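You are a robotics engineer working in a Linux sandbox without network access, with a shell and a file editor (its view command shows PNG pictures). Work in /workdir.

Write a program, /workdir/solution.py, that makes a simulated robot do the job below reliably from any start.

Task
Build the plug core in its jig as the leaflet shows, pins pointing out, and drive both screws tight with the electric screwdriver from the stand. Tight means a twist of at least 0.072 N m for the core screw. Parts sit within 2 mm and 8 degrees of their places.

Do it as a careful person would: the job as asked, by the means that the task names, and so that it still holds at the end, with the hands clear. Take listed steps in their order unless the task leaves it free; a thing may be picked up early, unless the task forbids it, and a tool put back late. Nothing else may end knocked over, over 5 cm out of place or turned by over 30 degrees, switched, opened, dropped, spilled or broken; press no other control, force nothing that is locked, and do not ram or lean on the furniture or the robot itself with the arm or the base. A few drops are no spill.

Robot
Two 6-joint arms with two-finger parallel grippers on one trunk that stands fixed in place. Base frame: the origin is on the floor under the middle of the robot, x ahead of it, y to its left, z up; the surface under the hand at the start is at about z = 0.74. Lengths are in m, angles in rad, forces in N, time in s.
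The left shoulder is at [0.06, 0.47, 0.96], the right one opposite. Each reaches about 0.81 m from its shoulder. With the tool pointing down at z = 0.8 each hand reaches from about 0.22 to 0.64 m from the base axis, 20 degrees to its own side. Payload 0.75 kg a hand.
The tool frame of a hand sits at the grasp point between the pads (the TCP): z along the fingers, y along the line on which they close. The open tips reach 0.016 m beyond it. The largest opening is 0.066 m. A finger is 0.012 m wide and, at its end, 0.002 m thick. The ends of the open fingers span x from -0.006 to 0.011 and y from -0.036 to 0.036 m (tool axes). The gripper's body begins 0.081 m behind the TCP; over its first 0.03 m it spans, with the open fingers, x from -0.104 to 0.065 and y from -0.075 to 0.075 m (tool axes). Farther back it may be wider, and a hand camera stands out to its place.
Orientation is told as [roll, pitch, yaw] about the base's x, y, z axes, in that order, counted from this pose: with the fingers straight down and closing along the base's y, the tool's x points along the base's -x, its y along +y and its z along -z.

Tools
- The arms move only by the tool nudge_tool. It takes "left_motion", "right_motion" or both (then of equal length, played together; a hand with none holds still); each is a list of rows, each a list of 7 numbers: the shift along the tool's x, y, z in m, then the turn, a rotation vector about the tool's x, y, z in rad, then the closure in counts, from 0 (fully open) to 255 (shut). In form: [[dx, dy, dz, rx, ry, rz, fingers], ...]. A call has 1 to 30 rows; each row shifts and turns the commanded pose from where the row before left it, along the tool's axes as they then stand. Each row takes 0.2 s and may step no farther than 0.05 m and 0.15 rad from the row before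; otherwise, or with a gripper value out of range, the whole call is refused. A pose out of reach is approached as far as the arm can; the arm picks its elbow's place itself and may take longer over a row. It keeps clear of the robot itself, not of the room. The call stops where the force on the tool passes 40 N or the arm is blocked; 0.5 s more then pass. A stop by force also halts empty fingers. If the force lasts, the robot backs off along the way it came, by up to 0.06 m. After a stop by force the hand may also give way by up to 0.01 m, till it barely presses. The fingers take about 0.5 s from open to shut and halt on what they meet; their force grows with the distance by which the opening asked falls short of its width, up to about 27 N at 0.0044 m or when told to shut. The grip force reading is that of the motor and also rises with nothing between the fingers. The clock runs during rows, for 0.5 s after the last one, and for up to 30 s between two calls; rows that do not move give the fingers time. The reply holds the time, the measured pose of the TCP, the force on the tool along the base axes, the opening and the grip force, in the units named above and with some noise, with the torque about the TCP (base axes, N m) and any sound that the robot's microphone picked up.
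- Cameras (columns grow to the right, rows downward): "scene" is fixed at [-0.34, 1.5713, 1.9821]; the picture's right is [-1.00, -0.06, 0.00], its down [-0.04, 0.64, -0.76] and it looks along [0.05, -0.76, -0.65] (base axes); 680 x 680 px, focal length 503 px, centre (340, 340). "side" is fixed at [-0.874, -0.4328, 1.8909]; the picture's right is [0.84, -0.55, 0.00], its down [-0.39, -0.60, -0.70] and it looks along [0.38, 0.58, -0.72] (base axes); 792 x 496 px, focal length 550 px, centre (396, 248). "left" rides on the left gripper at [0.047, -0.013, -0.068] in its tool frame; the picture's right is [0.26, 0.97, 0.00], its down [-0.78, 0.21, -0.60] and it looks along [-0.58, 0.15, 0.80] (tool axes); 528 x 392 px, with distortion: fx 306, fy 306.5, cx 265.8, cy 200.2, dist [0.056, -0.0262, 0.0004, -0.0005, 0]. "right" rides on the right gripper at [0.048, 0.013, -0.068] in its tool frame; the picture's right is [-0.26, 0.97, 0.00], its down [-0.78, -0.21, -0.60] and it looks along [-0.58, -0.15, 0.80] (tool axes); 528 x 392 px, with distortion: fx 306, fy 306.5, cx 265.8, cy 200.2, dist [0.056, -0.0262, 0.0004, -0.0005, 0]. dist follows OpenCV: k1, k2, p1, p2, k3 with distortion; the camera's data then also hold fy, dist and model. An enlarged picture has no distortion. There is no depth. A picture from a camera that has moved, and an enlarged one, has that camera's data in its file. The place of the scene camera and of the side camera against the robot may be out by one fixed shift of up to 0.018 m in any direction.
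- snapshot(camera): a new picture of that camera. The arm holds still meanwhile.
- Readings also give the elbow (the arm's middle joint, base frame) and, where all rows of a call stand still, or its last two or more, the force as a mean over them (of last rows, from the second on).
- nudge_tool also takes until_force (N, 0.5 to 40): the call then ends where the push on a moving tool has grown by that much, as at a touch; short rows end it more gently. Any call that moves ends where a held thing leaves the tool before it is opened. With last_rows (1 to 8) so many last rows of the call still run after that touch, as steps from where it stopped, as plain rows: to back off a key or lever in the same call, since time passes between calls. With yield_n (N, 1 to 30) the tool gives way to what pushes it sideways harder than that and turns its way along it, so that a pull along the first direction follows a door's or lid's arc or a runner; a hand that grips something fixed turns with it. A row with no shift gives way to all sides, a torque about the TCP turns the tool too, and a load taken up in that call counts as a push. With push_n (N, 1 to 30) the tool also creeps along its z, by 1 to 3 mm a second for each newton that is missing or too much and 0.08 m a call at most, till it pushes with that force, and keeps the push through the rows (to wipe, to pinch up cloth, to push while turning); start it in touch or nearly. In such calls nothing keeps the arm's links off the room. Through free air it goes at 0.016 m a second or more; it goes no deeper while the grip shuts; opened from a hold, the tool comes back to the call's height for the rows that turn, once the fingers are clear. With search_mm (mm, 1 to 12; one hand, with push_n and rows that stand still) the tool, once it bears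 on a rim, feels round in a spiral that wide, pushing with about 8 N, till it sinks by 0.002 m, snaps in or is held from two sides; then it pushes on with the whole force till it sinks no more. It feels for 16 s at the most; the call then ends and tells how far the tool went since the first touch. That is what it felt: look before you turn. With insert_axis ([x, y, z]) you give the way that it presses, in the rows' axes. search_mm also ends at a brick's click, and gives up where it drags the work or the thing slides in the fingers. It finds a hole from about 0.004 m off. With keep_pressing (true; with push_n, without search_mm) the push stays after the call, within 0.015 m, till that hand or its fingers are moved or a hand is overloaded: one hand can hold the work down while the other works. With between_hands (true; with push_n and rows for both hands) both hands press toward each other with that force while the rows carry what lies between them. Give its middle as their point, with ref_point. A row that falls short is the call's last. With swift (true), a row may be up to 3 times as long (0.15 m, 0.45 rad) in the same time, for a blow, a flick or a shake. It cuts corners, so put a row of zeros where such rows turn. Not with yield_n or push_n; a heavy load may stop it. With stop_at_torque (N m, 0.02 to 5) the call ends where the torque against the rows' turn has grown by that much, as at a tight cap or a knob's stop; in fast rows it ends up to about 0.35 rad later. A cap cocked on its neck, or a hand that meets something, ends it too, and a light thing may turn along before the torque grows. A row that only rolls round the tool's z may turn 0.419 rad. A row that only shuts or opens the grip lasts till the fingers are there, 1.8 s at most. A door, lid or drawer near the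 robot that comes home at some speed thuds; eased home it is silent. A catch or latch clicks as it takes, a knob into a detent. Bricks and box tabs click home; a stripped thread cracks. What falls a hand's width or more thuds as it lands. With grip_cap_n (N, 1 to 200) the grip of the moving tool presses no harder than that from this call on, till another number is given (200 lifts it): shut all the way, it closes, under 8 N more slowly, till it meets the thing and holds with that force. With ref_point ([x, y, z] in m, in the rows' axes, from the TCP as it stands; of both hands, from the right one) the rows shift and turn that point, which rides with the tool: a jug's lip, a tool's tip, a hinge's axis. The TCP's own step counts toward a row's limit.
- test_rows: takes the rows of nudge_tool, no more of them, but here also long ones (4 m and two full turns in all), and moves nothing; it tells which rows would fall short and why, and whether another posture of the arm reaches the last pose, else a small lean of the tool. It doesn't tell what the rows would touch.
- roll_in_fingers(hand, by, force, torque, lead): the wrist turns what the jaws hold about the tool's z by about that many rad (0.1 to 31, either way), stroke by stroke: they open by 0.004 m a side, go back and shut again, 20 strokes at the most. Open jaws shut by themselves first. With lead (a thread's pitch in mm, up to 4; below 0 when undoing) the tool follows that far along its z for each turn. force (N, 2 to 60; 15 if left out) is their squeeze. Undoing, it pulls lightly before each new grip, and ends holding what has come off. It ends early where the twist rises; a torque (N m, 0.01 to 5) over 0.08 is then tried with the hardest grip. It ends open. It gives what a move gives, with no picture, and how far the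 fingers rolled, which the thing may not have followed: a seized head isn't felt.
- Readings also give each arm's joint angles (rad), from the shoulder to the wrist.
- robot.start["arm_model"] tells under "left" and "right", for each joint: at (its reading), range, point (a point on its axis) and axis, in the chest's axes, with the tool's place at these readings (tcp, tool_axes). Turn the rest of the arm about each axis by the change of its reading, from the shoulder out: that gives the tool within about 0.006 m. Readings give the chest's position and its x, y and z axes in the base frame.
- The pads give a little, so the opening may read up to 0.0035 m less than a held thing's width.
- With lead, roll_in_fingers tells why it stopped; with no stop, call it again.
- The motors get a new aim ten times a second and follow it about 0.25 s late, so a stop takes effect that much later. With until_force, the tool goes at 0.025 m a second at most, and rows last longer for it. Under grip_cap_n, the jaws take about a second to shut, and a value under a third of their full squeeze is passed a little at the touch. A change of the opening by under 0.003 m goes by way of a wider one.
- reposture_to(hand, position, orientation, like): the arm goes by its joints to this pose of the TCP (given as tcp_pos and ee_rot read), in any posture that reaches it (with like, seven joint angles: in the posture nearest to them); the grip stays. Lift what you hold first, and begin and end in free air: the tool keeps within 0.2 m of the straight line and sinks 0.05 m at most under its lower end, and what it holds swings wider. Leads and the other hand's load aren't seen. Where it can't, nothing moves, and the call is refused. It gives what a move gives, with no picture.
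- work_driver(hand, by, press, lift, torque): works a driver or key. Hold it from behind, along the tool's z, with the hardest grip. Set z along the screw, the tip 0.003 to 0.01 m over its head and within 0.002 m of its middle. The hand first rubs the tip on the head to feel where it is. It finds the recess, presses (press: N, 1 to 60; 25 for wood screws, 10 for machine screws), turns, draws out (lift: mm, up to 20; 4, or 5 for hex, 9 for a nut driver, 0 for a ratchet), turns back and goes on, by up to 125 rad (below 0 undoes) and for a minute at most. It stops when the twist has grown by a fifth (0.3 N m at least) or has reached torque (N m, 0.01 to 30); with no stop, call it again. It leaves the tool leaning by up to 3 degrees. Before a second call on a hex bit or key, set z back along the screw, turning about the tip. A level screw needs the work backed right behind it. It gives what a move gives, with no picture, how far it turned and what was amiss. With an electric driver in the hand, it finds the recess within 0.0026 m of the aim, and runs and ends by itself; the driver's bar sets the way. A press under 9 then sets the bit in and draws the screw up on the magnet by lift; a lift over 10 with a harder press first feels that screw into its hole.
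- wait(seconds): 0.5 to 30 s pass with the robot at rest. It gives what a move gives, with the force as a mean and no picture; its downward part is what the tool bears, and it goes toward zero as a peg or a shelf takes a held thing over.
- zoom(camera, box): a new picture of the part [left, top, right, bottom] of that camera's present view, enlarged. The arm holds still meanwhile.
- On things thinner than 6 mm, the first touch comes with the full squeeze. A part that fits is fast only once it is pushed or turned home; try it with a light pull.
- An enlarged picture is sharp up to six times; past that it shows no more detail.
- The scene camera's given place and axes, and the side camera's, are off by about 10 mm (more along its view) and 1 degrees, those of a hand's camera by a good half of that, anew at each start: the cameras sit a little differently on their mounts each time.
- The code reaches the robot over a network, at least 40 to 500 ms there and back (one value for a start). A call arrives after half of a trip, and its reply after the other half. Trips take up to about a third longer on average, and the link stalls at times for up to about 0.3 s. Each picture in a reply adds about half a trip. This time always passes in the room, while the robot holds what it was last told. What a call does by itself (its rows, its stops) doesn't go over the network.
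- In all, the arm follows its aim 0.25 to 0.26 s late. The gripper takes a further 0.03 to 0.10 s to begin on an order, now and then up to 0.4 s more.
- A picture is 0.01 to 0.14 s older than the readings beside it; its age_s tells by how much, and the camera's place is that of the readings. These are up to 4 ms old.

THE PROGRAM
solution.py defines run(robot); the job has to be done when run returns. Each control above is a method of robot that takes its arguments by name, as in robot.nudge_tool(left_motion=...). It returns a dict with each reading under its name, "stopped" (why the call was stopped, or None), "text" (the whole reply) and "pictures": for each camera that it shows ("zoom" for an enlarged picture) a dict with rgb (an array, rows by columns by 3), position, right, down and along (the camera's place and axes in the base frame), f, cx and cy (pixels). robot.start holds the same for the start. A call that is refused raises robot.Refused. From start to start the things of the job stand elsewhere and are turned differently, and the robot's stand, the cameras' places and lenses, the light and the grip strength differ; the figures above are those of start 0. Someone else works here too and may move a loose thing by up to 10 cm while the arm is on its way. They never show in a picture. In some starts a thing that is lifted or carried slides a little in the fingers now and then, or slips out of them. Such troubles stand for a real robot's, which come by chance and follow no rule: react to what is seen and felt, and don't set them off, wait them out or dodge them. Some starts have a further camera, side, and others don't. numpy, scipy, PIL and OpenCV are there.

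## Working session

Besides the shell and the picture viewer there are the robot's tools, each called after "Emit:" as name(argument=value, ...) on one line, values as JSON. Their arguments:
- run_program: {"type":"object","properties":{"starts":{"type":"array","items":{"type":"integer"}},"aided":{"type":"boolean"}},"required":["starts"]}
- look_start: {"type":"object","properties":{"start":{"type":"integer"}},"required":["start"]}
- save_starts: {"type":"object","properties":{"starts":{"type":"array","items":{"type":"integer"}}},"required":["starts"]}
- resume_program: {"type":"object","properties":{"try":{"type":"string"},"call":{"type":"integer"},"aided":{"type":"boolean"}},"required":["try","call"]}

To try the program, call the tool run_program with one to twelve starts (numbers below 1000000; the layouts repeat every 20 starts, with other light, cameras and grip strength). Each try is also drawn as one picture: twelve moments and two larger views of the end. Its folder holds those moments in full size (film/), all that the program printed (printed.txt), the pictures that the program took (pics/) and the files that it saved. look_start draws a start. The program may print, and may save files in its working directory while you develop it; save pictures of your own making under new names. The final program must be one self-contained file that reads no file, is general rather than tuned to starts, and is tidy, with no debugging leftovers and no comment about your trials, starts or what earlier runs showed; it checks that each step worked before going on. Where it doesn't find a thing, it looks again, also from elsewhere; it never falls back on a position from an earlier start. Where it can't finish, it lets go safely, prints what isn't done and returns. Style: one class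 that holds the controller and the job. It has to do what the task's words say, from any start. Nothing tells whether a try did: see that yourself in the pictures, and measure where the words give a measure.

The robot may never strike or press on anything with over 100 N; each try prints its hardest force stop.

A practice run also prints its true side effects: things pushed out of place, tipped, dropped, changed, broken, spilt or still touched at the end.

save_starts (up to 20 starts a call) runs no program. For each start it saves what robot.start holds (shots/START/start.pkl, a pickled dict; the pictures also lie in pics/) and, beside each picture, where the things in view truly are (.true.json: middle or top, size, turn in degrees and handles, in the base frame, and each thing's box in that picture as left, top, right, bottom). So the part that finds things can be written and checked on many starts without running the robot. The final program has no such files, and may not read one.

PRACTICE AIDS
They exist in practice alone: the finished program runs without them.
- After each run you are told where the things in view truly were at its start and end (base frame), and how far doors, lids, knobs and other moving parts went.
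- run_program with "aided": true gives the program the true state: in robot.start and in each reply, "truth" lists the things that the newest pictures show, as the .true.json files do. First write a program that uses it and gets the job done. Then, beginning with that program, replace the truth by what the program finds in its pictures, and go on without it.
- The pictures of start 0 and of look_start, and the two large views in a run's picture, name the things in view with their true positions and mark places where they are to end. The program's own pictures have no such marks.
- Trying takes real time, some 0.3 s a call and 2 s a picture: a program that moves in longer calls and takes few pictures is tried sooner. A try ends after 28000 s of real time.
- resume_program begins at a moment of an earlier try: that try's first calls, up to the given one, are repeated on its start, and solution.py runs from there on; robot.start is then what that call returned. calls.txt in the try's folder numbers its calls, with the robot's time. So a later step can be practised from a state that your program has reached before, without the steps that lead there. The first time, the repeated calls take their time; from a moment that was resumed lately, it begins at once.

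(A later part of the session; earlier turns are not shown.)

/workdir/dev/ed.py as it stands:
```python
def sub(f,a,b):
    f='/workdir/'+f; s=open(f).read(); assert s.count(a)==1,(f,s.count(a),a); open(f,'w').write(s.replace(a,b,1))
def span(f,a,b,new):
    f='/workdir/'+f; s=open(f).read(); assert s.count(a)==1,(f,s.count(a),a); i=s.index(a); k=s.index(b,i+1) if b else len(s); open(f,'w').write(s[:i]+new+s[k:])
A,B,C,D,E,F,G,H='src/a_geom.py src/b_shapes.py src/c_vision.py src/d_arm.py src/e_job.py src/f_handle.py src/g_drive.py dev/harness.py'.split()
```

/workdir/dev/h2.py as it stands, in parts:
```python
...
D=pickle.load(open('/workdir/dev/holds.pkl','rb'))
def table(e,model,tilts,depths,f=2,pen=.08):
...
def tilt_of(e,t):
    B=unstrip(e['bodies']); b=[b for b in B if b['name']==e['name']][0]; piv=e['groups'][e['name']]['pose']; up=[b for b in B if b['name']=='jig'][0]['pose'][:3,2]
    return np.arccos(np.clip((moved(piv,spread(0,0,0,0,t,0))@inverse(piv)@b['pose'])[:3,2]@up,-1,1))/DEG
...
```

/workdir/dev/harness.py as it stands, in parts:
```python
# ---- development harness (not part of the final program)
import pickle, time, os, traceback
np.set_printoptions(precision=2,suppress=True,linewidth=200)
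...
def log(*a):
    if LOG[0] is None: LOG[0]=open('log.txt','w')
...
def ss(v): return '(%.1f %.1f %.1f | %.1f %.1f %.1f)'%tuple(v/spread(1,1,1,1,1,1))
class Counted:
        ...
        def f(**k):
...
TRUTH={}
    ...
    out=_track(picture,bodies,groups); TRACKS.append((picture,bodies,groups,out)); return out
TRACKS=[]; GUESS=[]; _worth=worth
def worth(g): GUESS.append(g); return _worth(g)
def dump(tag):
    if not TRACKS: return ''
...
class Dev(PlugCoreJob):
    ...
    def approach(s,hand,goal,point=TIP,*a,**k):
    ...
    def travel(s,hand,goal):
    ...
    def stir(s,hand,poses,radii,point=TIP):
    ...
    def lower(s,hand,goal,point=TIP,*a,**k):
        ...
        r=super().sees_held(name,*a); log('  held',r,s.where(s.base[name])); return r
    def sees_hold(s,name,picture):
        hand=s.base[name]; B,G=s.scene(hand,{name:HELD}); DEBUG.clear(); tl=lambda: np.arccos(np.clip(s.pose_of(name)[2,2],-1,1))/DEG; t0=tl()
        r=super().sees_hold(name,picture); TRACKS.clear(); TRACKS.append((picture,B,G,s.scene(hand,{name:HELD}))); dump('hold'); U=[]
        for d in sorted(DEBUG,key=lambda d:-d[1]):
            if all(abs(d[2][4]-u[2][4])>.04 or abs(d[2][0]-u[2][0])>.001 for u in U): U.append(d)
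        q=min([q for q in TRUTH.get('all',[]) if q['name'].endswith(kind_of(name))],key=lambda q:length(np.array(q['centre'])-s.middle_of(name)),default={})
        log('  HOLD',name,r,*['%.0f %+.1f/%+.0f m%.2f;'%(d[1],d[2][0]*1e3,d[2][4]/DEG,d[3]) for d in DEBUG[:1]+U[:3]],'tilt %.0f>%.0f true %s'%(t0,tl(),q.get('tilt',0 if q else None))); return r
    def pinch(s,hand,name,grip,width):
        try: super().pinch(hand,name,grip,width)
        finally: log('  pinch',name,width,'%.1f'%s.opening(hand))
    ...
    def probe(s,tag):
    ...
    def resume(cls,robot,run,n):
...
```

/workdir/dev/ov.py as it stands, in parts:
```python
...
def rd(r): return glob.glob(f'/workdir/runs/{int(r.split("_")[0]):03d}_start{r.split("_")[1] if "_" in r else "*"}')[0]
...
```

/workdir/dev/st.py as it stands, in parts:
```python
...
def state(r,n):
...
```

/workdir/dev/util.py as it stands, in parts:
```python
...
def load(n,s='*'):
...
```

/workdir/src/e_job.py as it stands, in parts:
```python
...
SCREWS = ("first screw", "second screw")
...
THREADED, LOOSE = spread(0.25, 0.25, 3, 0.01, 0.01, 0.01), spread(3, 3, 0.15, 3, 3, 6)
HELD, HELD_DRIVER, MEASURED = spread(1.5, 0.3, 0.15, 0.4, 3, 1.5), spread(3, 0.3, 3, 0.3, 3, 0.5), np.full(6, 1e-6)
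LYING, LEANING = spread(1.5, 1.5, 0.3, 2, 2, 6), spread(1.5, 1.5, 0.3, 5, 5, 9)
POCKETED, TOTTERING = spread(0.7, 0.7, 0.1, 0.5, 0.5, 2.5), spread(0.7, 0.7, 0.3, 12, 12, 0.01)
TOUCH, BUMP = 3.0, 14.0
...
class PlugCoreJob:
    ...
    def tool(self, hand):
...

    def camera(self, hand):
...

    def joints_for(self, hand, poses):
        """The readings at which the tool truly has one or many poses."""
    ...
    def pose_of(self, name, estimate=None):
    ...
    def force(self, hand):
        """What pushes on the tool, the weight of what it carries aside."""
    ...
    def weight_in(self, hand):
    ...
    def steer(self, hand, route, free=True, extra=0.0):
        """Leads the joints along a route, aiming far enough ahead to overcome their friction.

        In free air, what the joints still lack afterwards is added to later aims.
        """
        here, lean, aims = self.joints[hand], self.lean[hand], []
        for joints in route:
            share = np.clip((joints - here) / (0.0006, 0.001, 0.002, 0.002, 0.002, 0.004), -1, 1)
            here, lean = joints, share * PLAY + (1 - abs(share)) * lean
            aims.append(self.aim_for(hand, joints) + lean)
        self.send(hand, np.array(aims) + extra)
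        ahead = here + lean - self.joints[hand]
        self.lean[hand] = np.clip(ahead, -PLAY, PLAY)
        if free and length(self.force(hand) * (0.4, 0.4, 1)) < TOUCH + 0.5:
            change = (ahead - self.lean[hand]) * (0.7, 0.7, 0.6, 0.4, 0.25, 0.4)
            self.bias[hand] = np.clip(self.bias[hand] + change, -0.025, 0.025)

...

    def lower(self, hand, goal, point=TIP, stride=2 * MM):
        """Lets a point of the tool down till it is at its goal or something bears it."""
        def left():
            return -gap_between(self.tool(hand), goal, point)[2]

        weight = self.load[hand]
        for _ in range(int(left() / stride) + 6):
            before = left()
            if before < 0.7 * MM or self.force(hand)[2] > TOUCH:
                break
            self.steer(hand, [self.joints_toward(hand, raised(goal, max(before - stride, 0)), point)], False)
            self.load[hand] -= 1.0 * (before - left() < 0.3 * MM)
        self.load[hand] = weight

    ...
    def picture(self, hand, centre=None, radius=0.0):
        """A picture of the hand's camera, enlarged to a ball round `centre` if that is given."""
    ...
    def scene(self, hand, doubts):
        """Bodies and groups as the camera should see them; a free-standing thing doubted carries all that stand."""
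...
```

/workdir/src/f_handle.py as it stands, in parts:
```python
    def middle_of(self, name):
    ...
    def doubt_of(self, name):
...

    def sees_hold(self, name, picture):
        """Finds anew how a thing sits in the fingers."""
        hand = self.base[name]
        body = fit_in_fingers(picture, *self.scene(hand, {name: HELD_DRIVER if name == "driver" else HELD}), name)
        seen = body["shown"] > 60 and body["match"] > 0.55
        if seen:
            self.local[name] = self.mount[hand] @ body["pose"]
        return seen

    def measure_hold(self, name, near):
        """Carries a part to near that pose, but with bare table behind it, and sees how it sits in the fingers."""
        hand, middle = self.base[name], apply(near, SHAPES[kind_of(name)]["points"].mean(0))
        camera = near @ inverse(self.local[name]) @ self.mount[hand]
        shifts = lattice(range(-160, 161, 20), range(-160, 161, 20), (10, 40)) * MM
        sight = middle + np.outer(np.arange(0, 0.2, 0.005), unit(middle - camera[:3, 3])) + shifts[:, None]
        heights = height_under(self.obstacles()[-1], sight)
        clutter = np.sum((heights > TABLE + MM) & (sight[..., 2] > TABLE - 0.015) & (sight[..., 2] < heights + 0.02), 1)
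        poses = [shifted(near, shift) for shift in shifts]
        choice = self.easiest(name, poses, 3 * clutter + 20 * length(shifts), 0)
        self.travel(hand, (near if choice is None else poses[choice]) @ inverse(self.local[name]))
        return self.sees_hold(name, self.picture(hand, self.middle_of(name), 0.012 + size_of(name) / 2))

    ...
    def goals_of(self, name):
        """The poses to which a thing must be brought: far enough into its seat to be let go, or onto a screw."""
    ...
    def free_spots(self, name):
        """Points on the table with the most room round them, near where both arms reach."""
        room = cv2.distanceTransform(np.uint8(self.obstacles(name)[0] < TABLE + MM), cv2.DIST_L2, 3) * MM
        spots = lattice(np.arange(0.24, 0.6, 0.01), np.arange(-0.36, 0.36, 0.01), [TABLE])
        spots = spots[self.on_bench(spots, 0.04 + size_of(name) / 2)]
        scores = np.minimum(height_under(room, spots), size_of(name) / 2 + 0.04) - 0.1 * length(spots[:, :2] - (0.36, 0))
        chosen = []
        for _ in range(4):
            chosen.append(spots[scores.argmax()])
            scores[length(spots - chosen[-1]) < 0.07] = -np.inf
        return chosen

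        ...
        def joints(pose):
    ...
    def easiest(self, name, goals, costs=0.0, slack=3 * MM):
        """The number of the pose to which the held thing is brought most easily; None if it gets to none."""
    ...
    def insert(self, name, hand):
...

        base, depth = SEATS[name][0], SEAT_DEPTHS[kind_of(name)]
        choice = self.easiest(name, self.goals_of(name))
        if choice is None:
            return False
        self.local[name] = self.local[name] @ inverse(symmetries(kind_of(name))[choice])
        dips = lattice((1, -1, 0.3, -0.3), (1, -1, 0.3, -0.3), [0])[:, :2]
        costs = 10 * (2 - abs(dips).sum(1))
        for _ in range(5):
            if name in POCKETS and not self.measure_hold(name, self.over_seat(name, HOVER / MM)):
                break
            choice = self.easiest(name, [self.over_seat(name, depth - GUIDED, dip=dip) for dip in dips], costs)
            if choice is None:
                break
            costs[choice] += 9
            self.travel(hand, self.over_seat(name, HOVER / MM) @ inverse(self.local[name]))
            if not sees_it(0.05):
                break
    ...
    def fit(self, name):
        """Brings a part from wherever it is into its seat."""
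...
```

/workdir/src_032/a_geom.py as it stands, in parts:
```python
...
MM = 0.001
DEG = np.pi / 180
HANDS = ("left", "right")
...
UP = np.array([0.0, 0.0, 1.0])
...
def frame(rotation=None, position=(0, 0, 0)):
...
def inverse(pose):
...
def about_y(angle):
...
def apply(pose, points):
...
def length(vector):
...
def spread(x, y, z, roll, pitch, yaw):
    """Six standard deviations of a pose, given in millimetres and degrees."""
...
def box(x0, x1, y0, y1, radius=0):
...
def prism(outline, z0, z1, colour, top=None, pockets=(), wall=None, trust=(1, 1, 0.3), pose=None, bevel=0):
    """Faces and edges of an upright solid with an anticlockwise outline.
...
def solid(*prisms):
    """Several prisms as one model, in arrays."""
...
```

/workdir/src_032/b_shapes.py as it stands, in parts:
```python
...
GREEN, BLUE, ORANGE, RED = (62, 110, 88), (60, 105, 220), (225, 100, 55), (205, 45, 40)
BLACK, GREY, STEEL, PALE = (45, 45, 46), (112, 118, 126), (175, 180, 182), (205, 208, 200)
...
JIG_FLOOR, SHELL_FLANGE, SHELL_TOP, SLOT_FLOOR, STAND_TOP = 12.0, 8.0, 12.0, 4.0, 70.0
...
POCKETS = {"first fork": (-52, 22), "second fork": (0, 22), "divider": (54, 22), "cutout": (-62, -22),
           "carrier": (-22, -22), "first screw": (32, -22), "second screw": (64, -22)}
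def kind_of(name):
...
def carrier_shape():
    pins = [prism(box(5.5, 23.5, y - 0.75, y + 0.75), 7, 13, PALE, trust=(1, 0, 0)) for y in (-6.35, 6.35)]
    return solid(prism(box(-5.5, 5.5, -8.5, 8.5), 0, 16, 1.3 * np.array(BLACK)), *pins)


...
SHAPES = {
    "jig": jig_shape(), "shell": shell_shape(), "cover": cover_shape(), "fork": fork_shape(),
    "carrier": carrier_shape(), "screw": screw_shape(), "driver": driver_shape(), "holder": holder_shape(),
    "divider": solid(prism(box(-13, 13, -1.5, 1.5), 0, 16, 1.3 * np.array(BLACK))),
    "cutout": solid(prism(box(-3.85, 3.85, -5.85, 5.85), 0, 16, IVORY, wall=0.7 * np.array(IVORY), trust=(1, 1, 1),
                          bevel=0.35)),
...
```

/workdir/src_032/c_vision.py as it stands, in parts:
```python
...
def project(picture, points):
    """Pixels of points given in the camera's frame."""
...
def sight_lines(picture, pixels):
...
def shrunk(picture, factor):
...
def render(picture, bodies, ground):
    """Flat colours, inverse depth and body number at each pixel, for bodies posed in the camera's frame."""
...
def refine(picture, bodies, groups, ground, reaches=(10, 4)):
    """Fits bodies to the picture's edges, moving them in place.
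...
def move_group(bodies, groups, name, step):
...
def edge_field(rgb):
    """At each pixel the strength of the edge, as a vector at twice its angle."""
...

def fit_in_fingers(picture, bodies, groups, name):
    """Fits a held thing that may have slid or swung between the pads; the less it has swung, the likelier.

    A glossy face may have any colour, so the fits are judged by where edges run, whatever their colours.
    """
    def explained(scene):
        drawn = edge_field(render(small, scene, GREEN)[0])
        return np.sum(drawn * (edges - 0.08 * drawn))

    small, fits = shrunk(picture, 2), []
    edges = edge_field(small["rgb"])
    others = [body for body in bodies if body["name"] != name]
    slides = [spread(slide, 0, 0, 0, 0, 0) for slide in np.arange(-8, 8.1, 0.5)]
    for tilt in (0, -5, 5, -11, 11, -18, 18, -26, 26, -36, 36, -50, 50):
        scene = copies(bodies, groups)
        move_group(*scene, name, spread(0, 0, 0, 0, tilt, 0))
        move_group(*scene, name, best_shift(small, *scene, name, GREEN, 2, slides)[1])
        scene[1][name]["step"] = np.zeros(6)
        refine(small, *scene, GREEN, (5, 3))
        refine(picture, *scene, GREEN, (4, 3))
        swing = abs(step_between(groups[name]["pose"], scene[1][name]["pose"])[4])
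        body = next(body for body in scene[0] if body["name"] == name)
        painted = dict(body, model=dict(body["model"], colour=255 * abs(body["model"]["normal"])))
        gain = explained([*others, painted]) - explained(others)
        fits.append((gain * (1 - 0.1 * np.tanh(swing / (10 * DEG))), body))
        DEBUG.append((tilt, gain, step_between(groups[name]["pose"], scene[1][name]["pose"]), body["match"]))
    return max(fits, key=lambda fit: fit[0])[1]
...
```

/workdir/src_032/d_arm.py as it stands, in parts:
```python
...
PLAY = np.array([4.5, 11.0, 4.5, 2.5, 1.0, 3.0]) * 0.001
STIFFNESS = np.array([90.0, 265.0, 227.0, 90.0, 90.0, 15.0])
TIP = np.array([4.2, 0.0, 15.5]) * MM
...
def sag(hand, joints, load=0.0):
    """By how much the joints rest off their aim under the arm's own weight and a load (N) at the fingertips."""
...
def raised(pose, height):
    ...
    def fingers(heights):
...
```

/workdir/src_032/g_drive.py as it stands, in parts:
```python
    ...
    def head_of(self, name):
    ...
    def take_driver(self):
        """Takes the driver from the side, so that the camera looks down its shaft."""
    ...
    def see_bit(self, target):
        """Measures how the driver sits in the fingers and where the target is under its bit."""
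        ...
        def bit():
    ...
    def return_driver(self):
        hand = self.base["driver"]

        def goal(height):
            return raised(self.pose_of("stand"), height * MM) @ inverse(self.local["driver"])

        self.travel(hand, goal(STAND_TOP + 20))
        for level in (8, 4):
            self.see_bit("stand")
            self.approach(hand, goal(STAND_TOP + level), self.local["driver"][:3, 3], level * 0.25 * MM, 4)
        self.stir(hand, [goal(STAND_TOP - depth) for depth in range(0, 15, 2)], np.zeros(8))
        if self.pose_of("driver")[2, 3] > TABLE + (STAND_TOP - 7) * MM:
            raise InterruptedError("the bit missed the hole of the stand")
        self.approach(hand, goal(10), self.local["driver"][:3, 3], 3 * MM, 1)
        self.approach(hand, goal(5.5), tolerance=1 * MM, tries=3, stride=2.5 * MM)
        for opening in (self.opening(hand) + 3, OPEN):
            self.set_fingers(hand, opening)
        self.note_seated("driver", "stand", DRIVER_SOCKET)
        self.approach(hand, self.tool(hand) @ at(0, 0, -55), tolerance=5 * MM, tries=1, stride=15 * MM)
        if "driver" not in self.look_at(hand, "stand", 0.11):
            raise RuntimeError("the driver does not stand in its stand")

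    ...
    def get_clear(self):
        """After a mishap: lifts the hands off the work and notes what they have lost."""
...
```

View /workdir/v/m.png

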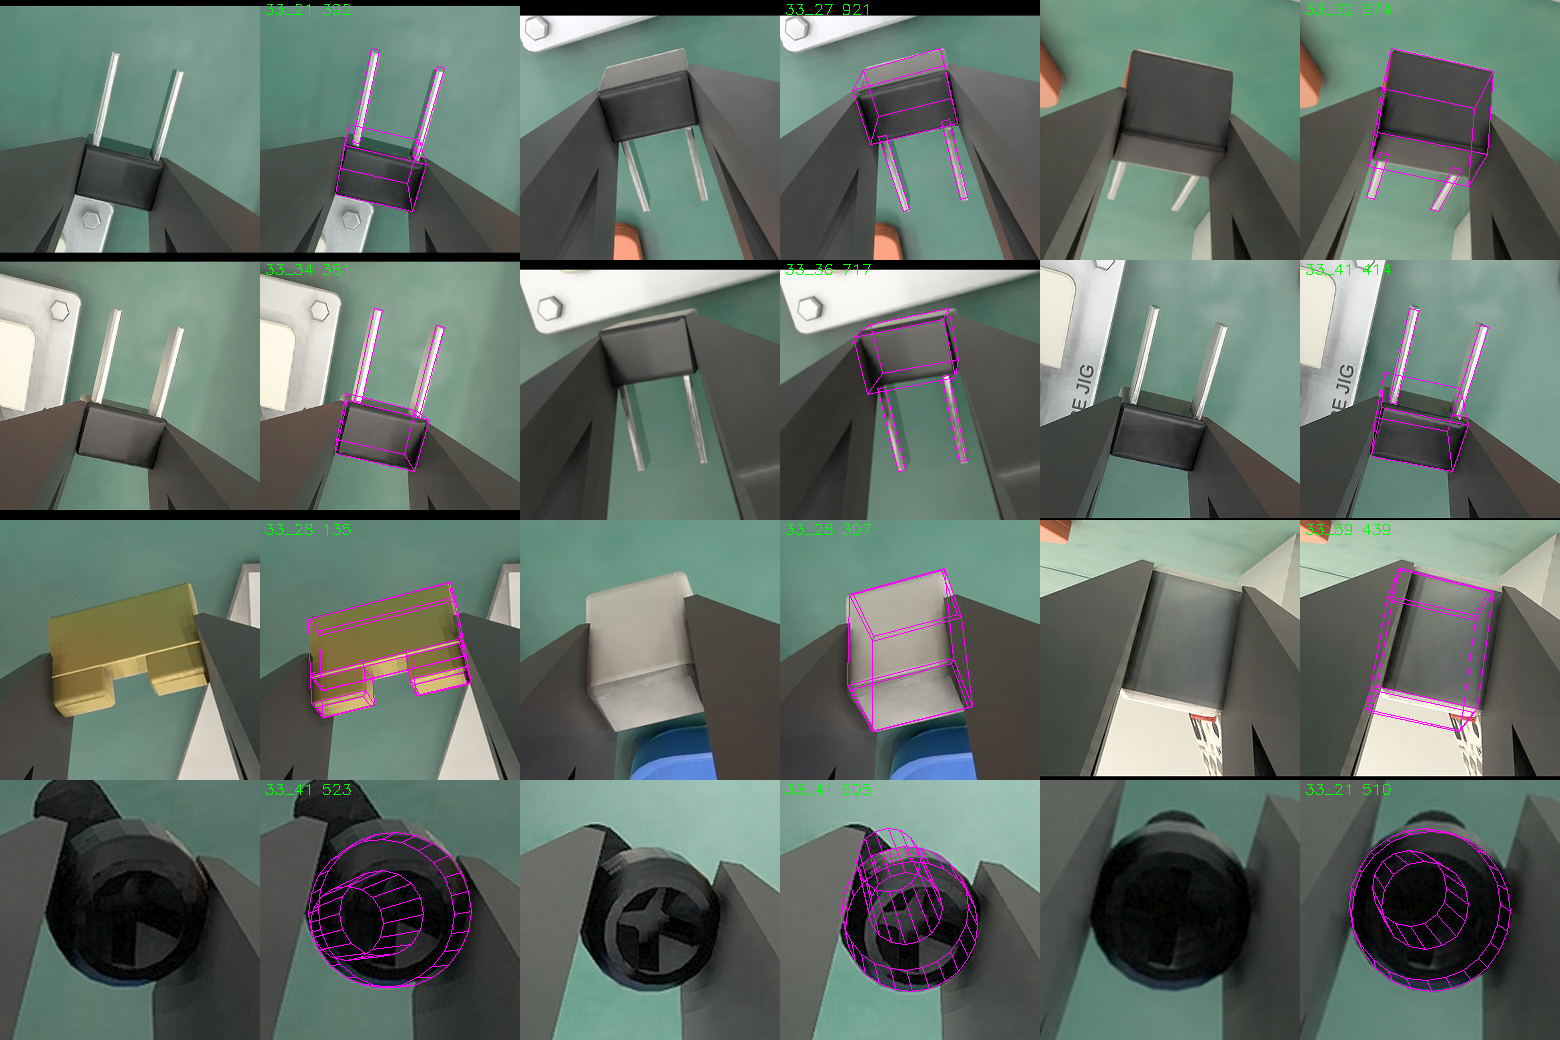

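```bash
cd /workdir && cat > dev/h3.py <<'E'
from h2 import *
from multiprocessing import Pool
cv2.setNumThreads(1)
pins=[prism(box(5.5, 23.5, y - 0.75, y + 0.75), 7, 13, PALE) for y in (-6.35, 6.35)]
M=dict(SHAPES,divider=solid(prism(box(-13,13,-1.5,1.5),0,16,BLACK,bevel=.5)),carrier=solid(prism(box(-5.5,5.5,-8.5,8.5),0,16,BLACK,bevel=.6),*pins))
T=np.array([-50,-42,-35,-29,-24,-20,-16,-12,-9,-6,-3,0,3,6,9,12,16,20,24,29,35,42,50]); Z=np.array([-3,0,3])
def job(i): e=D[i]; k=kind_of(e['name']); return [table(e,m[k],T,Z,f) for m,f in((M,2),(M,3),(SHAPES,3))]
if __name__=='__main__':
    with Pool(2) as P: pickle.dump(P.map(job,range(len(D))),open('/tmp/h3.pkl','wb'))
E
cd dev; time python h3.py; cat > h4.py <<'E'
from h3 import *
R=pickle.load(open('/tmp/h3.pkl','rb')); fold=lambda a:min(a,180-a)
for v in range(3):
  for pen in(0,.05,.1,.2,.3,1):
    out=[]
    for first in(True,False):
      for kind in('fork','divider','cutout','carrier','screw'):
        er=[]
        for e,G in zip(D,R):
            if e['first']!=first or not e['name'].endswith(kind) or e['true'] is None: continue
            g=(G[v][...,0]*(1-.01*abs(Z))).max(1)*(1-pen*np.tanh(abs(T)/10)); er.append(abs(fold(tilt_of(e,T[g.argmax()]))-fold(e['true'])))
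        if er: out.append('%s %.1f/%.0f'%(kind[:3],np.mean(er),max(er)))
      out.append('|')
    print(v,pen,*out)
E
python h4.py
```

```text
0 0 for 1.3/3 div 3.3/22 cut 2.8/12 car 3.1/7 scr 5.2/23 | for 0.6/1 div 7.0/15 cut 23.6/24 car 0.3/0 scr 2.5/4 |
0 0.05 for 1.0/3 div 2.5/8 cut 2.8/12 car 2.4/6 scr 3.3/20 | for 0.6/1 div 8.2/15 cut 23.6/24 car 0.3/0 scr 2.5/4 |
0 0.1 for 0.9/3 div 2.1/8 cut 2.5/12 car 2.1/6 scr 2.6/8 | for 0.6/1 div 9.1/15 cut 23.6/24 car 2.6/3 scr 2.5/4 |
0 0.2 for 0.6/2 div 1.2/4 cut 1.6/12 car 2.0/6 scr 3.2/10 | for 0.6/1 div 9.8/15 cut 23.6/24 car 2.6/3 scr 13.6/24 |
0 0.3 for 0.6/2 div 1.8/16 cut 1.2/9 car 1.7/6 scr 3.6/10 | for 0.6/1 div 9.8/15 cut 20.6/21 car 2.6/3 scr 13.6/24 |
0 1 for 0.8/5 div 1.6/16 cut 0.5/1 car 1.7/6 scr 3.8/10 | for 2.1/4 div 9.8/15 cut 20.6/21 car 2.6/3 scr 13.6/24 |
1 0 for 1.9/9 div 2.4/8 cut 5.0/23 car 3.2/11 scr 6.8/37 | for 1.7/3 div 5.5/15 cut 20.6/21 car 13.2/13 scr 6.0/8 |
1 0.05 for 1.6/9 div 2.5/8 cut 3.3/16 car 2.1/6 scr 4.4/16 | for 0.6/1 div 5.6/15 cut 20.6/21 car 2.6/3 scr 3.8/4 |
1 0.1 for 1.6/9 div 1.8/5 cut 2.8/16 car 2.1/6 scr 4.3/16 | for 2.1/4 div 7.7/15 cut 20.6/21 car 2.6/3 scr 3.8/4 |
1 0.2 for 0.6/2 div 1.6/5 cut 1.1/3 car 1.9/6 scr 3.5/10 | for 2.1/4 div 9.3/15 cut 20.6/21 car 2.6/3 scr 3.8/4 |
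1 0.3 for 0.6/2 div 1.5/5 cut 0.7/3 car 1.8/6 scr 3.8/10 | for 2.1/4 div 9.5/15 cut 20.6/21 car 2.6/3 scr 13.6/24 |
1 1 for 0.8/5 div 1.6/16 cut 0.5/1 car 1.7/6 scr 3.8/10 | for 2.1/4 div 9.8/15 cut 20.6/21 car 2.6/3 scr 13.6/24 |
2 0 for 1.9/9 div 5.8/33 cut 5.0/23 car 5.7/22 scr 6.8/37 | for 1.7/3 div 5.8/12 cut 20.6/21 car 13.2/13 scr 6.0/8 |
2 0.05 for 1.6/9 div 5.2/33 cut 3.3/16 car 3.1/8 scr 4.4/16 | for 0.6/1 div 6.2/12 cut 20.6/21 car 13.2/13 scr 3.8/4 |
2 0.1 for 1.6/9 div 4.2/33 cut 2.8/16 car 2.3/6 scr 4.3/16 | for 2.1/4 div 7.5/15 cut 20.6/21 car 13.2/13 scr 3.8/4 |
2 0.2 for 0.6/2 div 4.1/33 cut 1.1/3 car 2.2/6 scr 3.5/10 | for 2.1/4 div 9.1/15 cut 20.6/21 car 2.6/3 scr 3.8/4 |
2 0.3 for 0.6/2 div 1.8/8 cut 0.7/3 car 1.9/6 scr 3.8/10 | for 2.1/4 div 9.6/15 cut 20.6/21 car 2.6/3 scr 13.6/24 |
2 1 for 0.8/5 div 1.6/16 cut 0.5/1 car 1.7/6 scr 3.8/10 | for 2.1/4 div 9.8/15 cut 20.6/21 car 2.6/3 scr 13.6/24 |
real	1m59.691s
user	3m51.474s
sys	0m0.225s
```

```bash
cd /workdir/dev && cat > h5.py <<'E'
from h3 import *
R=pickle.load(open('/tmp/h3.pkl','rb')); fold=lambda a:min(a,180-a)
for v in range(2):
  for pen in(.1,.2,.3):
    out=[]
    for kind in('fork','divider','cutout','carrier','screw'):
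        er=[]; sh=[]; lat=[]
        for e,G in zip(D,R):
            if not e['first'] or not e['name'].endswith(kind) or e['true'] is None: continue
            g=G[v][:,1,0]*(1-pen*np.tanh(abs(T)/10)); k=g.argmax(); er.append(abs(fold(tilt_of(e,T[k]))-fold(e['true']))); sh.append(G[v][k,1,3]); lat.append(G[v][k,1,2])
        out.append('%s %.1f/%.0f s%.2f-%.2f y%.1f'%(kind[:3],np.mean(er),max(er),min(sh),np.median(sh),np.std(lat)))
    print(v,pen,*out)
E
python h5.py
```

```text
0 0.1 for 1.1/3 s0.41-0.48 y0.1 div 2.6/8 s0.46-0.59 y0.3 cut 2.6/12 s0.40-0.46 y0.2 car 2.0/6 s0.50-0.55 y0.2 scr 2.8/8 s0.42-0.71 y0.3
0 0.2 for 0.9/3 s0.41-0.48 y0.1 div 1.7/5 s0.46-0.61 y0.3 cut 2.1/12 s0.40-0.46 y0.2 car 2.0/6 s0.50-0.55 y0.2 scr 3.2/8 s0.42-0.71 y0.3
0 0.3 for 0.9/3 s0.41-0.47 y0.1 div 2.2/16 s0.46-0.61 y0.3 cut 0.9/3 s0.34-0.46 y0.2 car 1.8/6 s0.49-0.55 y0.2 scr 3.6/10 s0.42-0.70 y0.4
1 0.1 for 1.7/9 s0.40-0.48 y0.2 div 1.5/4 s0.49-0.62 y0.4 cut 4.3/23 s0.40-0.47 y0.2 car 1.8/4 s0.50-0.55 y0.3 scr 3.3/10 s0.48-0.69 y0.3
1 0.2 for 1.2/6 s0.40-0.48 y0.2 div 1.4/4 s0.49-0.62 y0.4 cut 2.0/16 s0.40-0.46 y0.3 car 1.8/6 s0.50-0.55 y0.2 scr 3.1/10 s0.45-0.73 y0.4
1 0.3 for 1.2/6 s0.40-0.48 y0.2 div 1.4/4 s0.49-0.62 y0.4 cut 1.7/16 s0.40-0.46 y0.3 car 1.8/6 s0.50-0.55 y0.2 scr 3.4/10 s0.45-0.71 y0.4
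```

```bash
cd /workdir/dev && cat mv.py | head -12; python - <<'E'
from st import *
def moves(r):
    out=[]
    with open(rd(r)+'/moves.pkl','rb') as f:
        while True:
            try: out.append(pickle.load(f))
            except EOFError: return out
for r,n,a,b in(('33_41',718,708,780),):
    j=state(r,n); st=S.inverse(j.pose_of('stand'))
    for m in moves(r):
        if a<=m['n']<=b and (m['n']<720 or 730<m['n']<737 or 746<m['n']<753 or m['n']>764): print(m['n'],m['rows'],((st@m['tool']@j.local['driver'])[:3,3]*1000).round(1),m['F'],(m['bias']*1000).round()[:3],((m['aim']-m['u'])*1000).round()[:3])
E
./../lg 33_32 880 912 120 "CHECKPOINT|MAP|TRUTH|study|held| S " | tail -12
```

```text
import sys; sys.path[:0]=['/workdir','/workdir/dev']
from ov import *
def moves(d):
    out=[]
    with open(d+'/moves.pkl','rb') as f:
        while True:
            try: out.append(pickle.load(f))
            except EOFError: return out
if __name__=='__main__':
    M=[m for m in moves(rd(sys.argv[1])) if int(sys.argv[2])<=m['n']<=int(sys.argv[3])]
    U=np.array([m['u'] for m in M]); A=np.array([m['aim']+S.sag(m['hand'],m['u']) for m in M]); B=np.array([m['bias'] for m in M]); u0=U.mean(0)
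    save([plot([(U[:,k]-u0[k])*1000,(A[:,k]-u0[k])*1000,B[:,k]*1000],W=780,H=300,title=f'j{k+1}') for k in range(6)],2)
708 22 [ 4.  -1.9 85.1] [-0.2, 0.4, -2.9] [ 3. 10. -3.] [ -1. -14. -10.]
710 1 [ 5.8 -2.7 77.3] [-0.1, 0.4, -2.6] [ 3. 10. -0.] [  8.  -6. -21.]
711 1 [ 1.9 -2.9 70.9] [-1.1, -0.6, -2.4] [ 4. 11. -1.] [  7. -20. -13.]
712 1 [-0.2 -1.3 71.4] [3.0, 1.1, -3.0] [ 4. 11. -1.] [ -2. -40. -11.]
713 1 [ 0.1 -2.2 71.6] [1.8, 1.1, -3.7] [3. 3. 0.] [ -3. -47. -11.]
714 1 [ 0.1 -2.1 71.9] [1.8, 1.0, -4.2] [ 2. -4.  0.] [ -3. -54. -10.]
716 1 [ 0.3 -1.7 73.6] [0.7, 0.3, -3.6] [  2. -11.   1.] [ -3. -48. -19.]
717 1 [ 0.6 -0.7 74.1] [1.2, 1.0, -3.5] [  1. -11.   1.] [ -1. -48. -18.]
718 8 [ 0.4  1.2 63.4] [-1.1, 0.0, -1.6] [  1. -11.   1.] [  6. -14. -14.]
719 1 [ 0.   0.5 64.5] [2.2, 1.2, -4.9] [  1. -11.   1.] [ -2. -54. -14.]
731 1 [ 0.2 -1.4 70.7] [-1.3, -0.9, -2.2] [ 3.  8. -8.] [  8. -11. -27.]
732 1 [-0.5 -1.4 71.4] [-0.9, -0.1, -3.7] [ 3.  8. -8.] [ -2. -36. -27.]
733 1 [-0.1 -0.3 71.8] [1.0, 1.6, -4.0] [ 3.  5. -8.] [ -2. -37. -29.]
734 1 [-0.1 -0.1 72.1] [2.4, 1.6, -4.5] [ 2.  4. -8.] [ -2. -40. -28.]
735 8 [-2.3  1.6 64.4] [-1.1, -1.3, 0.4] [ 2.  2. -8.] [  5.  -7. -11.]
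736 1 [-2.5  1.  65. ] [2.0, 0.3, -4.0] [ 2.  2. -8.] [ -0. -41. -25.]
747 1 [-0.4 -1.1 71.8] [-1.4, -1.0, -1.6] [1. 5. 2.] [  7. -14. -16.]
748 1 [-0.8 -0.4 72. ] [1.1, -0.5, -3.8] [2. 5. 2.] [  7. -39. -16.]
749 1 [-2.5  1.6 72.8] [3.9, 1.6, -2.9] [2. 2. 2.] [  6. -40. -20.]
750 1 [-2.  -2.5 73.1] [-1.0, -0.8, -4.5] [2. 1. 1.] [ -2. -41. -23.]
751 8 [-2.2  1.4 63.1] [-2.4, -2.0, 1.6] [ 2. -0. -1.] [  8.  -9. -13.]
752 1 [-2.   0.5 63.4] [2.5, 1.4, -3.7] [ 2. -0. -1.] [ -0. -44. -15.]
765 1 [-2.9 -0.1 73.3] [1.2, 0.2, -3.1] [ 3.  5. -2.] [ -2. -36. -21.]
766 1 [-2.5 -0.1 73.4] [0.2, -0.7, -3.1] [ 2.  4. -2.] [ -3. -37. -20.]
767 8 [-1.5  0.9 57.8] [-0.2, -0.4, -2.1] [ 2.  3. -2.] [ -0. -11. -18.]
768 1 [-1.1  0.7 51.1] [-0.7, -0.8, -2.1] [ 2.  3. -2.] [  4. -11. -13.]
769 1 [-1.   0.7 40.8] [0.1, 0.0, -2.3] [ 2.  6. -2.] [  5.  -9. -22.]
770 1 [-1.3 -0.3 31. ] [-2.4, -0.8, -3.5] [ 2.  8. -2.] [  6. -12. -28.]
771 1 [-0.5 -0.1 23. ] [-3.0, -1.7, -3.3] [ 2.  8. -6.] [  7. -11. -32.]
772 1 [-0.6  0.6 16.7] [-2.6, -1.5, -2.9] [  2.   8. -10.] [  8.  -9. -34.]
773 1 [-0.8  0.8  8.5] [-4.6, -2.5, -0.9] [  3.   9. -13.] [  8. -10. -35.]
774 1 [-1.7  0.9  7.6] [-6.3, -4.8, -0.5] [  4.   9. -14.] [  9. -15. -23.]
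775 1 [-1.8  1.   6.6] [-2.2, -2.0, -2.0] [  4.   9. -14.] [ 10. -11. -18.]
776 1 [-3.7  0.4  6.7] [-0.7, -1.7, 0.4] [  5.   9. -10.] [  6.  -9. -23.]
777 1 [-4.4  0.5  7.1] [0.3, 0.3, 0.4] [  5.   9. -10.] [  6. -10. -24.]
778 1 [6.9 0.9 6.6] [3.3, 1.8, -0.7] [  5.   9. -10.] [ -1. -44.  -2.]
779 1 [19.8  2.9 17.3] [3.7, 1.9, -0.8] [ 4. -4. -1.] [  1. -49.   8.]
780 1 [33.7  1.4 24.1] [3.7, 1.3, -0.7] [  4. -12.   9.] [ -1. -45.   9.]
[883]approach 6 (-0.3 -0.5 0.3|-0.2 0.2 0.1)
[884]stir  [-1.4 -0.2  0.9] -2.5
[889]FELT 17.68 -15.68 [-0.18  2.8  -5.47]
[895]STEP return_driver
[896]travel r [0.17 0.99 0.89 1.23 1.34 1.42] (0.6 1.0 0.7|0.2 -0.4 0.3)
[900]approach 3 (-0.3 1.7 1.3|0.4 0.0 0.0)
[905]approach 4 (0.3 -1.1 0.6|-0.2 -0.1 -0.0)
[906]stir  [-2.1 -1.4  4.8] 0.0
[906]MISHAP the bit missed the hole of the stand
[909]approach 3 (-0.1 0.1 1.8|0.1 -0.2 0.0)
[910]approach 1 (-1.1 -0.6 -0.3|-0.2 0.2 -0.2)
[912]travel r [0.17 0.99 0.86 1.23 1.35 1.42] (-0.9 -1.3 -5.5|-0.2 0.8 -0.2)
```

```bash
cd /workdir/dev && python - <<'E'
from mv import *
for d in sorted(glob.glob('/workdir/runs/033_start*')):
    M=moves(d); out=[]
    for drv in(False,True):
      for k in(0,1,2):
        X=[];Y=[]
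        for a,b in zip(M,M[1:]):
            if a['hand']==b['hand']=='right' and ('driver' in b['held'])==drv and abs(b['u'][k]-a['u'][k])>.0015 and abs(b['F'][2])<8 and b['tool'][2,3]>.79:
                X.append(np.sign(b['u'][k]-a['u'][k])); Y.append((b['aim']+S.sag('right',b['u'],2.5*drv)-b['u'])[k]*1000)
        X=np.array(X);Y=np.array(Y); p,m=(np.median(Y[X==s]) if (X==s).any() else np.nan for s in(1,-1)); out.append('%.1f(%+.0f)'%((p-m)/2,(p+m)/2))
      out.append('|')
    print(d[-2:],*out)
E
```

```text
21 3.3(-2) 10.6(-1) 4.3(+6) | 4.0(-1) 19.4(-4) 0.5(+2) |
27 3.6(+1) 13.4(-0) 4.5(-1) | 3.7(+5) 15.0(-8) 2.7(+3) |
28 6.4(-2) 13.0(-5) 3.8(+7) | 6.2(-4) 15.4(-6) 6.5(-0) |
29 5.6(-4) 9.6(-0) 2.5(+3) | 4.0(-7) 16.1(-0) 4.7(-3) |
30 4.8(-2) 12.3(-1) 5.6(+1) | 3.7(+1) 16.4(-4) 3.7(+6) |
32 5.5(+1) 11.6(+1) 8.9(-0) | 5.0(+3) 16.7(-3) 4.8(-0) |
33 3.5(+2) 13.3(+1) 7.1(+1) | 3.5(+5) 15.4(-7) 2.6(+16) |
34 5.8(+3) 13.2(+3) 7.5(+2) | 5.8(+5) 14.1(+0) 4.4(-0) |
36 3.7(-12) 12.7(+3) 7.0(-11) | 4.4(-10) 13.8(-5) 4.3(-5) |
41 3.5(+1) 11.0(+3) 8.0(+1) | 4.2(+2) 18.3(+0) 3.2(-7) |
42 3.4(-1) 12.6(-0) 4.7(+3) | 3.2(-1) 15.4(+0) 3.2(-1) |
59 3.8(+4) 12.8(+0) 6.2(-5) | 4.2(+5) 17.2(-11) 1.6(+9) |
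```

```bash
cd /workdir/dev && python - <<'E'
from ed import *
span(C,'def fit_in_fingers(',None,'''def fit_in_fingers(picture, fingers, body, pivot, firmness):
    """How clearly a held thing shows, and the step by which it has slid and swung about the pivot between the pads.

    A glossy face may have any colour, so only where edges run counts. `firmness` is the share by which
    a swung thing must fit better.
    """
    reach = int(8 * MM / pivot[2, 3] * picture["f"])
    edges = np.pad(edge_field(picture["rgb"]), ((reach, reach), (reach, reach), (0, 0)))
    pixels = project(picture, pivot[:3, 3]) + np.stack(np.meshgrid(*[np.arange(-reach, reach + 1)] * 2), -1)
    slides = apply(inverse(pivot), sight_lines(picture, pixels) * pivot[2, 3]) * (1, 1, 0)
    painted, fits = dict(body["model"], colour=255 * abs(body["model"]["normal"])), []
    for swing in 12 * np.sinh(np.linspace(-2.2, 2.2, 19)) * DEG:
        pose = pivot @ frame(about_y(swing)) @ inverse(pivot) @ body["pose"]
        colours, _, owners = render(picture, [fingers, {"model": painted, "pose": pose}], GREEN)
        drawn = edge_field(colours) * (cv2.dilate(np.uint8(owners == 0), np.ones((5, 5))) == 0)[..., None]
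        found = cv2.matchTemplate(edges, drawn, cv2.TM_CCORR) * (abs(slides[..., 1]) < 0.8 * MM)
        gain = (found.max() - 0.08 * np.sum(drawn ** 2)) * (1 - firmness * np.tanh(abs(swing) / (10 * DEG)))
        step = np.r_[slides.reshape(-1, 3)[found.argmax()], 0, swing, 0]
        fits.append((gain, found.max() / (np.sum(drawn ** 2) + 1), step))
    return max(fits, key=lambda fit: fit[0])[1:]


''')
span(F,'    def sees_hold(self','    def measure_hold','''    def sees_hold(self, name, picture):
        """Finds anew how a thing sits in the fingers."""
        hand = self.base[name]
        bodies, groups = self.scene(hand, {name: PINCHED if name in POCKETS else self.doubt_of(name)})
        body = next(body for body in bodies if body["name"] == name)
        firmness = 0.1 if name in SCREWS else 0.22
        clarity, step = fit_in_fingers(shrunk(picture, 2), bodies[0], body, groups[name]["pose"], firmness)
        if clarity < 0.25:
            return False
        move_group(bodies, groups, name, step)
        groups[name]["step"] = np.zeros(6)
        refine(picture, bodies, groups, GREEN, (3,) if name in POCKETS else (10, 5, 3))
        self.local[name] = self.mount[hand] @ body["pose"]
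        return name in POCKETS or body["match"] > 0.6

''')
sub(E,'''HELD, HELD_DRIVER, MEASURED = spread(1.5, 0.3, 0.15, 0.4, 3, 1.5), spread(3, 0.3, 3, 0.3, 3, 0.5), np.full(6, 1e-6)
''','''HELD, HELD_DRIVER = spread(1.5, 0.3, 0.15, 0.4, 3, 1.5), spread(3, 0.3, 3, 0.3, 3, 0.5)
PINCHED, MEASURED = spread(0.2, 0.2, 0.01, 0.02, 0.02, 1.5), np.full(6, 1e-6)
''')
sub(B,'''solid(prism(box(-13, 13, -1.5, 1.5), 0, 16, 1.3 * np.array(BLACK)))''','''solid(prism(box(-13, 13, -1.5, 1.5), 0, 16, 1.3 * np.array(BLACK), bevel=0.5))''')
sub(B,'''box(-5.5, 5.5, -8.5, 8.5), 0, 16, 1.3 * np.array(BLACK))''','''box(-5.5, 5.5, -8.5, 8.5), 0, 16, 1.3 * np.array(BLACK), bevel=0.6)''')
sub(F,'''        for _ in range(5):
            if name in POCKETS and not''','''        for _ in range(4):
            if name in POCKETS and not''')
sub(E,'''        here, lean, aims = self.joints[hand], self.lean[hand], []
''','''        here, lean, aims = self.joints[hand], self.lean[hand], []
        play = PLAY + PLAY_PER_NEWTON * self.weight_in(hand)
''')
sub(E,'share * PLAY + (1','share * play + (1')
sub(E,'np.clip(ahead, -PLAY, PLAY)','np.clip(ahead, -play, play)')
sub(D,'STIFFNESS = ','PLAY_PER_NEWTON = np.array([0, 1.8, 0, 0, 0, 0]) * 0.001\nSTIFFNESS = ')
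sub(E,'point=TIP, stride=2 * MM):','point=TIP, stride=2 * MM, touch=TOUCH):')
sub(E,'self.force(hand)[2] > TOUCH:','self.force(hand)[2] > touch:')
sub(G,'''        self.stir(hand, [goal(STAND_TOP - depth) for depth in range(0, 15, 2)], np.zeros(8))
''','''        self.lower(hand, goal(STAND_TOP - 12), self.local["driver"][:3, 3], 4 * MM, 2.5 * TOUCH)
''')
span(H,'    def sees_hold(s','    def pinch(s','''    def sees_hold(s,name,picture):
        hand=s.base[name]; B,G=s.scene(hand,{name:HELD}); tl=lambda: np.arccos(np.clip(s.pose_of(name)[2,2],-1,1))/DEG; t0=tl()
        r=super().sees_hold(name,picture); TRACKS.clear(); TRACKS.append((picture,B,G,s.scene(hand,{name:HELD}))); dump('hold')
        q=min([q for q in TRUTH.get('all',[]) if q['name'].endswith(kind_of(name))],key=lambda q:length(np.array(q['centre'])-s.middle_of(name)),default={})
        log('  HOLD',name,r,'%.2f'%LAST[0][0],ss(LAST[0][1]),'tilt %.0f>%.0f true %s'%(t0,tl(),q.get('tilt',0 if q else None))); return r
''')
sub(H,'TRACKS=[]; GUESS','_fif=fit_in_fingers\ndef fit_in_fingers(*a): LAST[0]=_fif(*a); return LAST[0]\nTRACKS=[]; GUESS')
sub(H,'import pickle, time, os, traceback','import pickle, time, os, traceback, warnings\nwarnings.filterwarnings("ignore",message="Gimbal")')
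E
tail -c 300 ../src/c_vision.py | cat -A | tail -4; grep -n "CHECKPOINT" ../runs/033_start34/log.txt | tail -5;  ../lg 32_42 600 700 230 "study|held|approach|stir|travel|TRUTH|lower" | sed -E 's/None/-/g; s/0\.([0-9]{3})/\1/g'
cat > stall.py <<'E'
def run(robot):
    j=Dev.resume(robot,RUN,N); name=NAME
    if j.base.get('driver') not in HANDS: j.take_driver()
    else: j.get_clear()
    hand,att=j.base['driver'],j.goals_of('driver'); c=j.easiest('driver',att)
    goal=lambda h: frame(att[c][:3,:3],j.head_of(name)+h*MM*UP)@inverse(j.local['driver']); bit=lambda: j.local['driver'][:3,3]
    offset=lambda:(j.pose_of('driver')[:3,3]-j.head_of(name))/MM
    P=[]
    def shots(tag):
        for k in range(3):
            p=j.picture(hand,apply(j.pose_of('driver'),(0,0,.008)),.014); tr=[(q['centre'][2],q.get('yaw',q.get('now'))) for q in TRUTH['all'] if q['name'].endswith(('screw','shaft'))]
            P.append((tag,p['rgb'].astype('u1'),p['f'],p['centre'],inverse(j.camera(hand))@j.pose_of('driver'),tr)); print(tag,'%.1f'%j.force(hand)[2],tr)
    for rep in range(REPS):
        j.travel(hand,goal(20))
        for level in(5,2): j.see_bit('cover'); j.approach(hand,goal(level),bit(),level*.35*MM)
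        j.load[hand]=-2.5; j.stir(hand,[goal(-3)]*8,[MM]*7+[0],bit()); j.see_bit('cover'); start=offset()[2]
        for f,l,rows in((5.7,3,1),(11,5,1),(14,5,10),(15,5,5)):
            j.load[hand]=-f; j.steer(hand,[j.joints_for(hand,goal(start-l))]*rows,False); shots('%d'%f)
        j.load[hand]=0; j.steer(hand,[j.joints_for(hand,goal(offset()[2]-1))],False); j.steer(hand,[j.joints_for(hand,raised(j.tool(hand),30*MM))],False); j.probe('up'); shots('up')
    pickle.dump(P,open('stall.pkl','wb'))
E
```

```text
        fits.append((gain, found.max() / (np.sum(drawn ** 2) + 1), step))$
    return max(fits, key=lambda fit: fit[0])[1:]$
$
$
385:[514] CHECKPOINT fit t=720
419:[570] CHECKPOINT fit t=801
447:[618] CHECKPOINT drive t=857
467:[645] CHECKPOINT drive t=882
481:[669] CHECKPOINT return_driver t=905
[605]FEEL 2screw [ 1. -1.]
[635]SITS 2screw True
[635]CHECKPOINT fit t=864
[635]STEP drive 1screw
[635]PLAN driver right lean 70 (np.int64(42), 0) at (590.1 -231.4 746.0|0.0 0.0 -90.1) stand 0.7s
[647]pinch driver 42 41.4
[672]S check [-0.51  0.8   0.95] [-2.0, -0.8, 3.6] [([537, -011, 769], 1, -165.0), ([504, -0.01, 774], 0, -33.0), ([535, -0.01, 929], 2, -85.0), ([536, -003, 776], -, -255.7)]
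[675]FELT 16.21 -15.740000000000002 [  8.6  -14.15 -23.43]
[678]S check [ 11.21 -10.46 -23.4 ] [-1.7, -3.2, -1.6] [([536, -0.01, 772], 0, 175.0), ([503, -0.01, 774], 0, -24.0), ([544, -017, 905], 2, -86.0), ([547, -013, 752], -, -3475.9)]
[678]MISHAP the bit is not in the head of the 1screw
[678]CHECKPOINT mishap t=921
[697]S check [ 0.49  0.18 -1.12] [-1.2, 0.0, 2.5] [([536, -0.01, 772], 0, 174.0), ([503, -0.01, 774], 0, -25.0), ([535, -0.01, 929], 3, -95.0), ([537, -003, 776], -, -3476.0)]
[700]FELT 7.58 -19.0 [  8.81 -18.12 -24.04]
```

```bash
cd /workdir && (echo "RUN,N,NAME,REPS='033_start34',570,'second screw',2"; cat dev/stall.py) > dev/x.py && ./mk x
```

```text
(no output)
```

Emit:
resume_program(try="033_start34", call=570, aided=true)

```text
start 34: the program ran to its end; ended at 877 s after 94 calls; force stops 0; side effects: hc tools power is still touched; picture: runs/034_start34/film.png
truly, at the start (base frame, m): core shell middle [0.344, 0.361, 0.75], turned -75.0 degrees; core cover middle [0.325, 0.275, 0.752], turned -72.0 degrees; contact fork middle [0.37, -0.048, 0.752], turned -120.0 degrees; contact fork middle [0.343, -0.093, 0.752], turned -120.0 degrees; divider middle [0.316, -0.139, 0.752], turned -120.0 degrees; thermal cutout middle [0.329, -0.25, 0.748], turned 20.0 degrees; prong carrier middle [0.312, -0.059, 0.752], turned -120.0 degrees; core screw middle [0.289, -0.098, 0.755], turned -120.0 degrees; core screw middle [0.273, -0.126, 0.755], turned -120.0 degrees; electric cross screwdriver middle [0.439, -0.13, 0.899], turned -90.0 degrees; way bar (green end pushed in: it drives in; red: o middle [0.434, -0.13, 0.848], slid to 0.005 (shut -0.005, open 0.005); electric cross screwdriver shaft middle [0.44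, -0.13, 0.795], turned to 0.0 degrees (shut 0.0, open 360.0); core parts holder middle [0.324, -0.082, 0.745], turned -120.0 degrees; shell tray middle [0.345, 0.334, 0.747], turned -92.0 degrees
truly, at the end (base frame, m): core shell middle [0.37, 0.084, 0.758], turned -90.0 degrees; core cover middle [0.37, 0.086, 0.768], turned -90.0 degrees; contact fork middle [0.377, 0.083, 0.764], turned -88.0 degrees; contact fork middle [0.364, 0.083, 0.764], turned -90.0 degrees; divider middle [0.37, 0.084, 0.764], turned -90.0 degrees; thermal cutout middle [0.37, 0.103, 0.764], turned -91.0 degrees; prong carrier middle [0.371, 0.054, 0.764], turned -90.0 degrees; core screw middle [0.387, 0.09, 0.774], turned -116.0 degrees; core screw middle [0.354, 0.089, 0.769], turned -74.0 degrees; electric cross screwdriver middle [0.351, 0.091, 0.963], turned -79.0 degrees; way bar (green end pushed in: it drives in; red: o middle [0.347, 0.089, 0.913], slid to 0.005 (shut -0.005, open 0.005); electric cross screwdriver shaft middle [0.352, 0.089, 0.86], turned to -4816.9 degrees (shut 0.0, open 360.0); core parts holder middle [0.321, -0.077, 0.745], turned -119.0 degrees; cord inlet middle [0.275, 0.557, 0.755], turned -90.0 degrees; rocker switch middle [0.275, 0.615, 0.765], turned -90.0 degrees; safety shutter middle [0.34, 0.557, 0.75], turned -90.0 degrees
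truly, parts that move: way bar (green end pushed in: it drives in; red: o slides from -5 (shut) to 5 (open) mm: 5 at the start, 5 to 5 on the way, 5 at the end; electric cross screwdriver shaft turns from 0 (shut) to 360 (open) degrees: 0 at the start, -4816.9 to 0 on the way, -4816.9 at the end
5 8.0 [(0.774, -116.0), (0.774, -171.0), (0.831, -17.7)]
5 8.0 [(0.774, -116.0), (0.774, 176.0), (0.831, -31.5)]
5 8.0 [(0.774, -116.0), (0.774, 162.0), (0.831, -44.9)]
11 15.4 [(0.774, -116.0), (0.773, -78.0), (0.83, -284.6)]
11 15.4 [(0.774, -116.0), (0.773, -131.0), (0.83, -338.4)]
11 15.4 [(0.774, -116.0), (0.773, 128.0), (0.83, -439.3)]
14 15.0 [(0.774, -117.0), (0.769, -65.0), (0.827, -2188.5)]
14 15.0 [(0.774, -117.0), (0.769, -65.0), (0.827, -2228.2)]
14 15.0 [(0.774, -116.0), (0.769, -65.0), (0.826, -2243.2)]
15 8.2 [(0.774, -117.0), (0.769, -70.0), (0.827, -2679.7)]
15 8.2 [(0.774, -116.0), (0.769, -70.0), (0.826, -2688.9)]
15 8.2 [(0.774, -116.0), (0.769, -70.0), (0.826, -2697.2)]
up -2.4 [(0.774, -116.0), (0.769, -73.0), (0.855, -2769.4)]
up -2.4 [(0.774, -116.0), (0.769, -73.0), (0.855, -2769.4)]
up -2.4 [(0.774, -116.0), (0.769, -73.0), (0.855, -2769.4)]
5 7.1 [(0.774, -116.0), (0.769, -73.0), (0.827, -2769.6)]
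5 7.1 [(0.774, -116.0), (0.769, -73.0), (0.827, -2769.6)]
5 7.1 [(0.774, -116.0), (0.769, -73.0), (0.827, -2769.6)]
11 13.9 [(0.774, -118.0), (0.769, -74.0), (0.826, -2891.2)]
11 13.9 [(0.774, -118.0), (0.769, -74.0), (0.827, -2915.4)]
11 13.9 [(0.774, -118.0), (0.769, -74.0), (0.827, -2943.3)]
14 16.5 [(0.774, -117.0), (0.769, -74.0), (0.826, -3795.8)]
14 16.5 [(0.774, -117.0), (0.769, -74.0), (0.827, -3825.2)]
14 16.5 [(0.774, -117.0), (0.769, -74.0), (0.826, -3858.3)]
15 17.5 [(0.774, -116.0), (0.769, -74.0), (0.826, -4498.1)]
15 17.5 [(0.774, -117.0), (0.769, -74.0), (0.827, -4528.3)]
15 17.5 [(0.774, -117.0), (0.769, -74.0), (0.826, -4574.4)]
up -1.1 [(0.774, -116.0), (0.769, -74.0), (0.86, -4816.9)]
up -1.1 [(0.774, -116.0), (0.769, -74.0), (0.86, -4816.9)]
up -1.1 [(0.774, -116.0), (0.769, -74.0), (0.86, -4816.9)]
```

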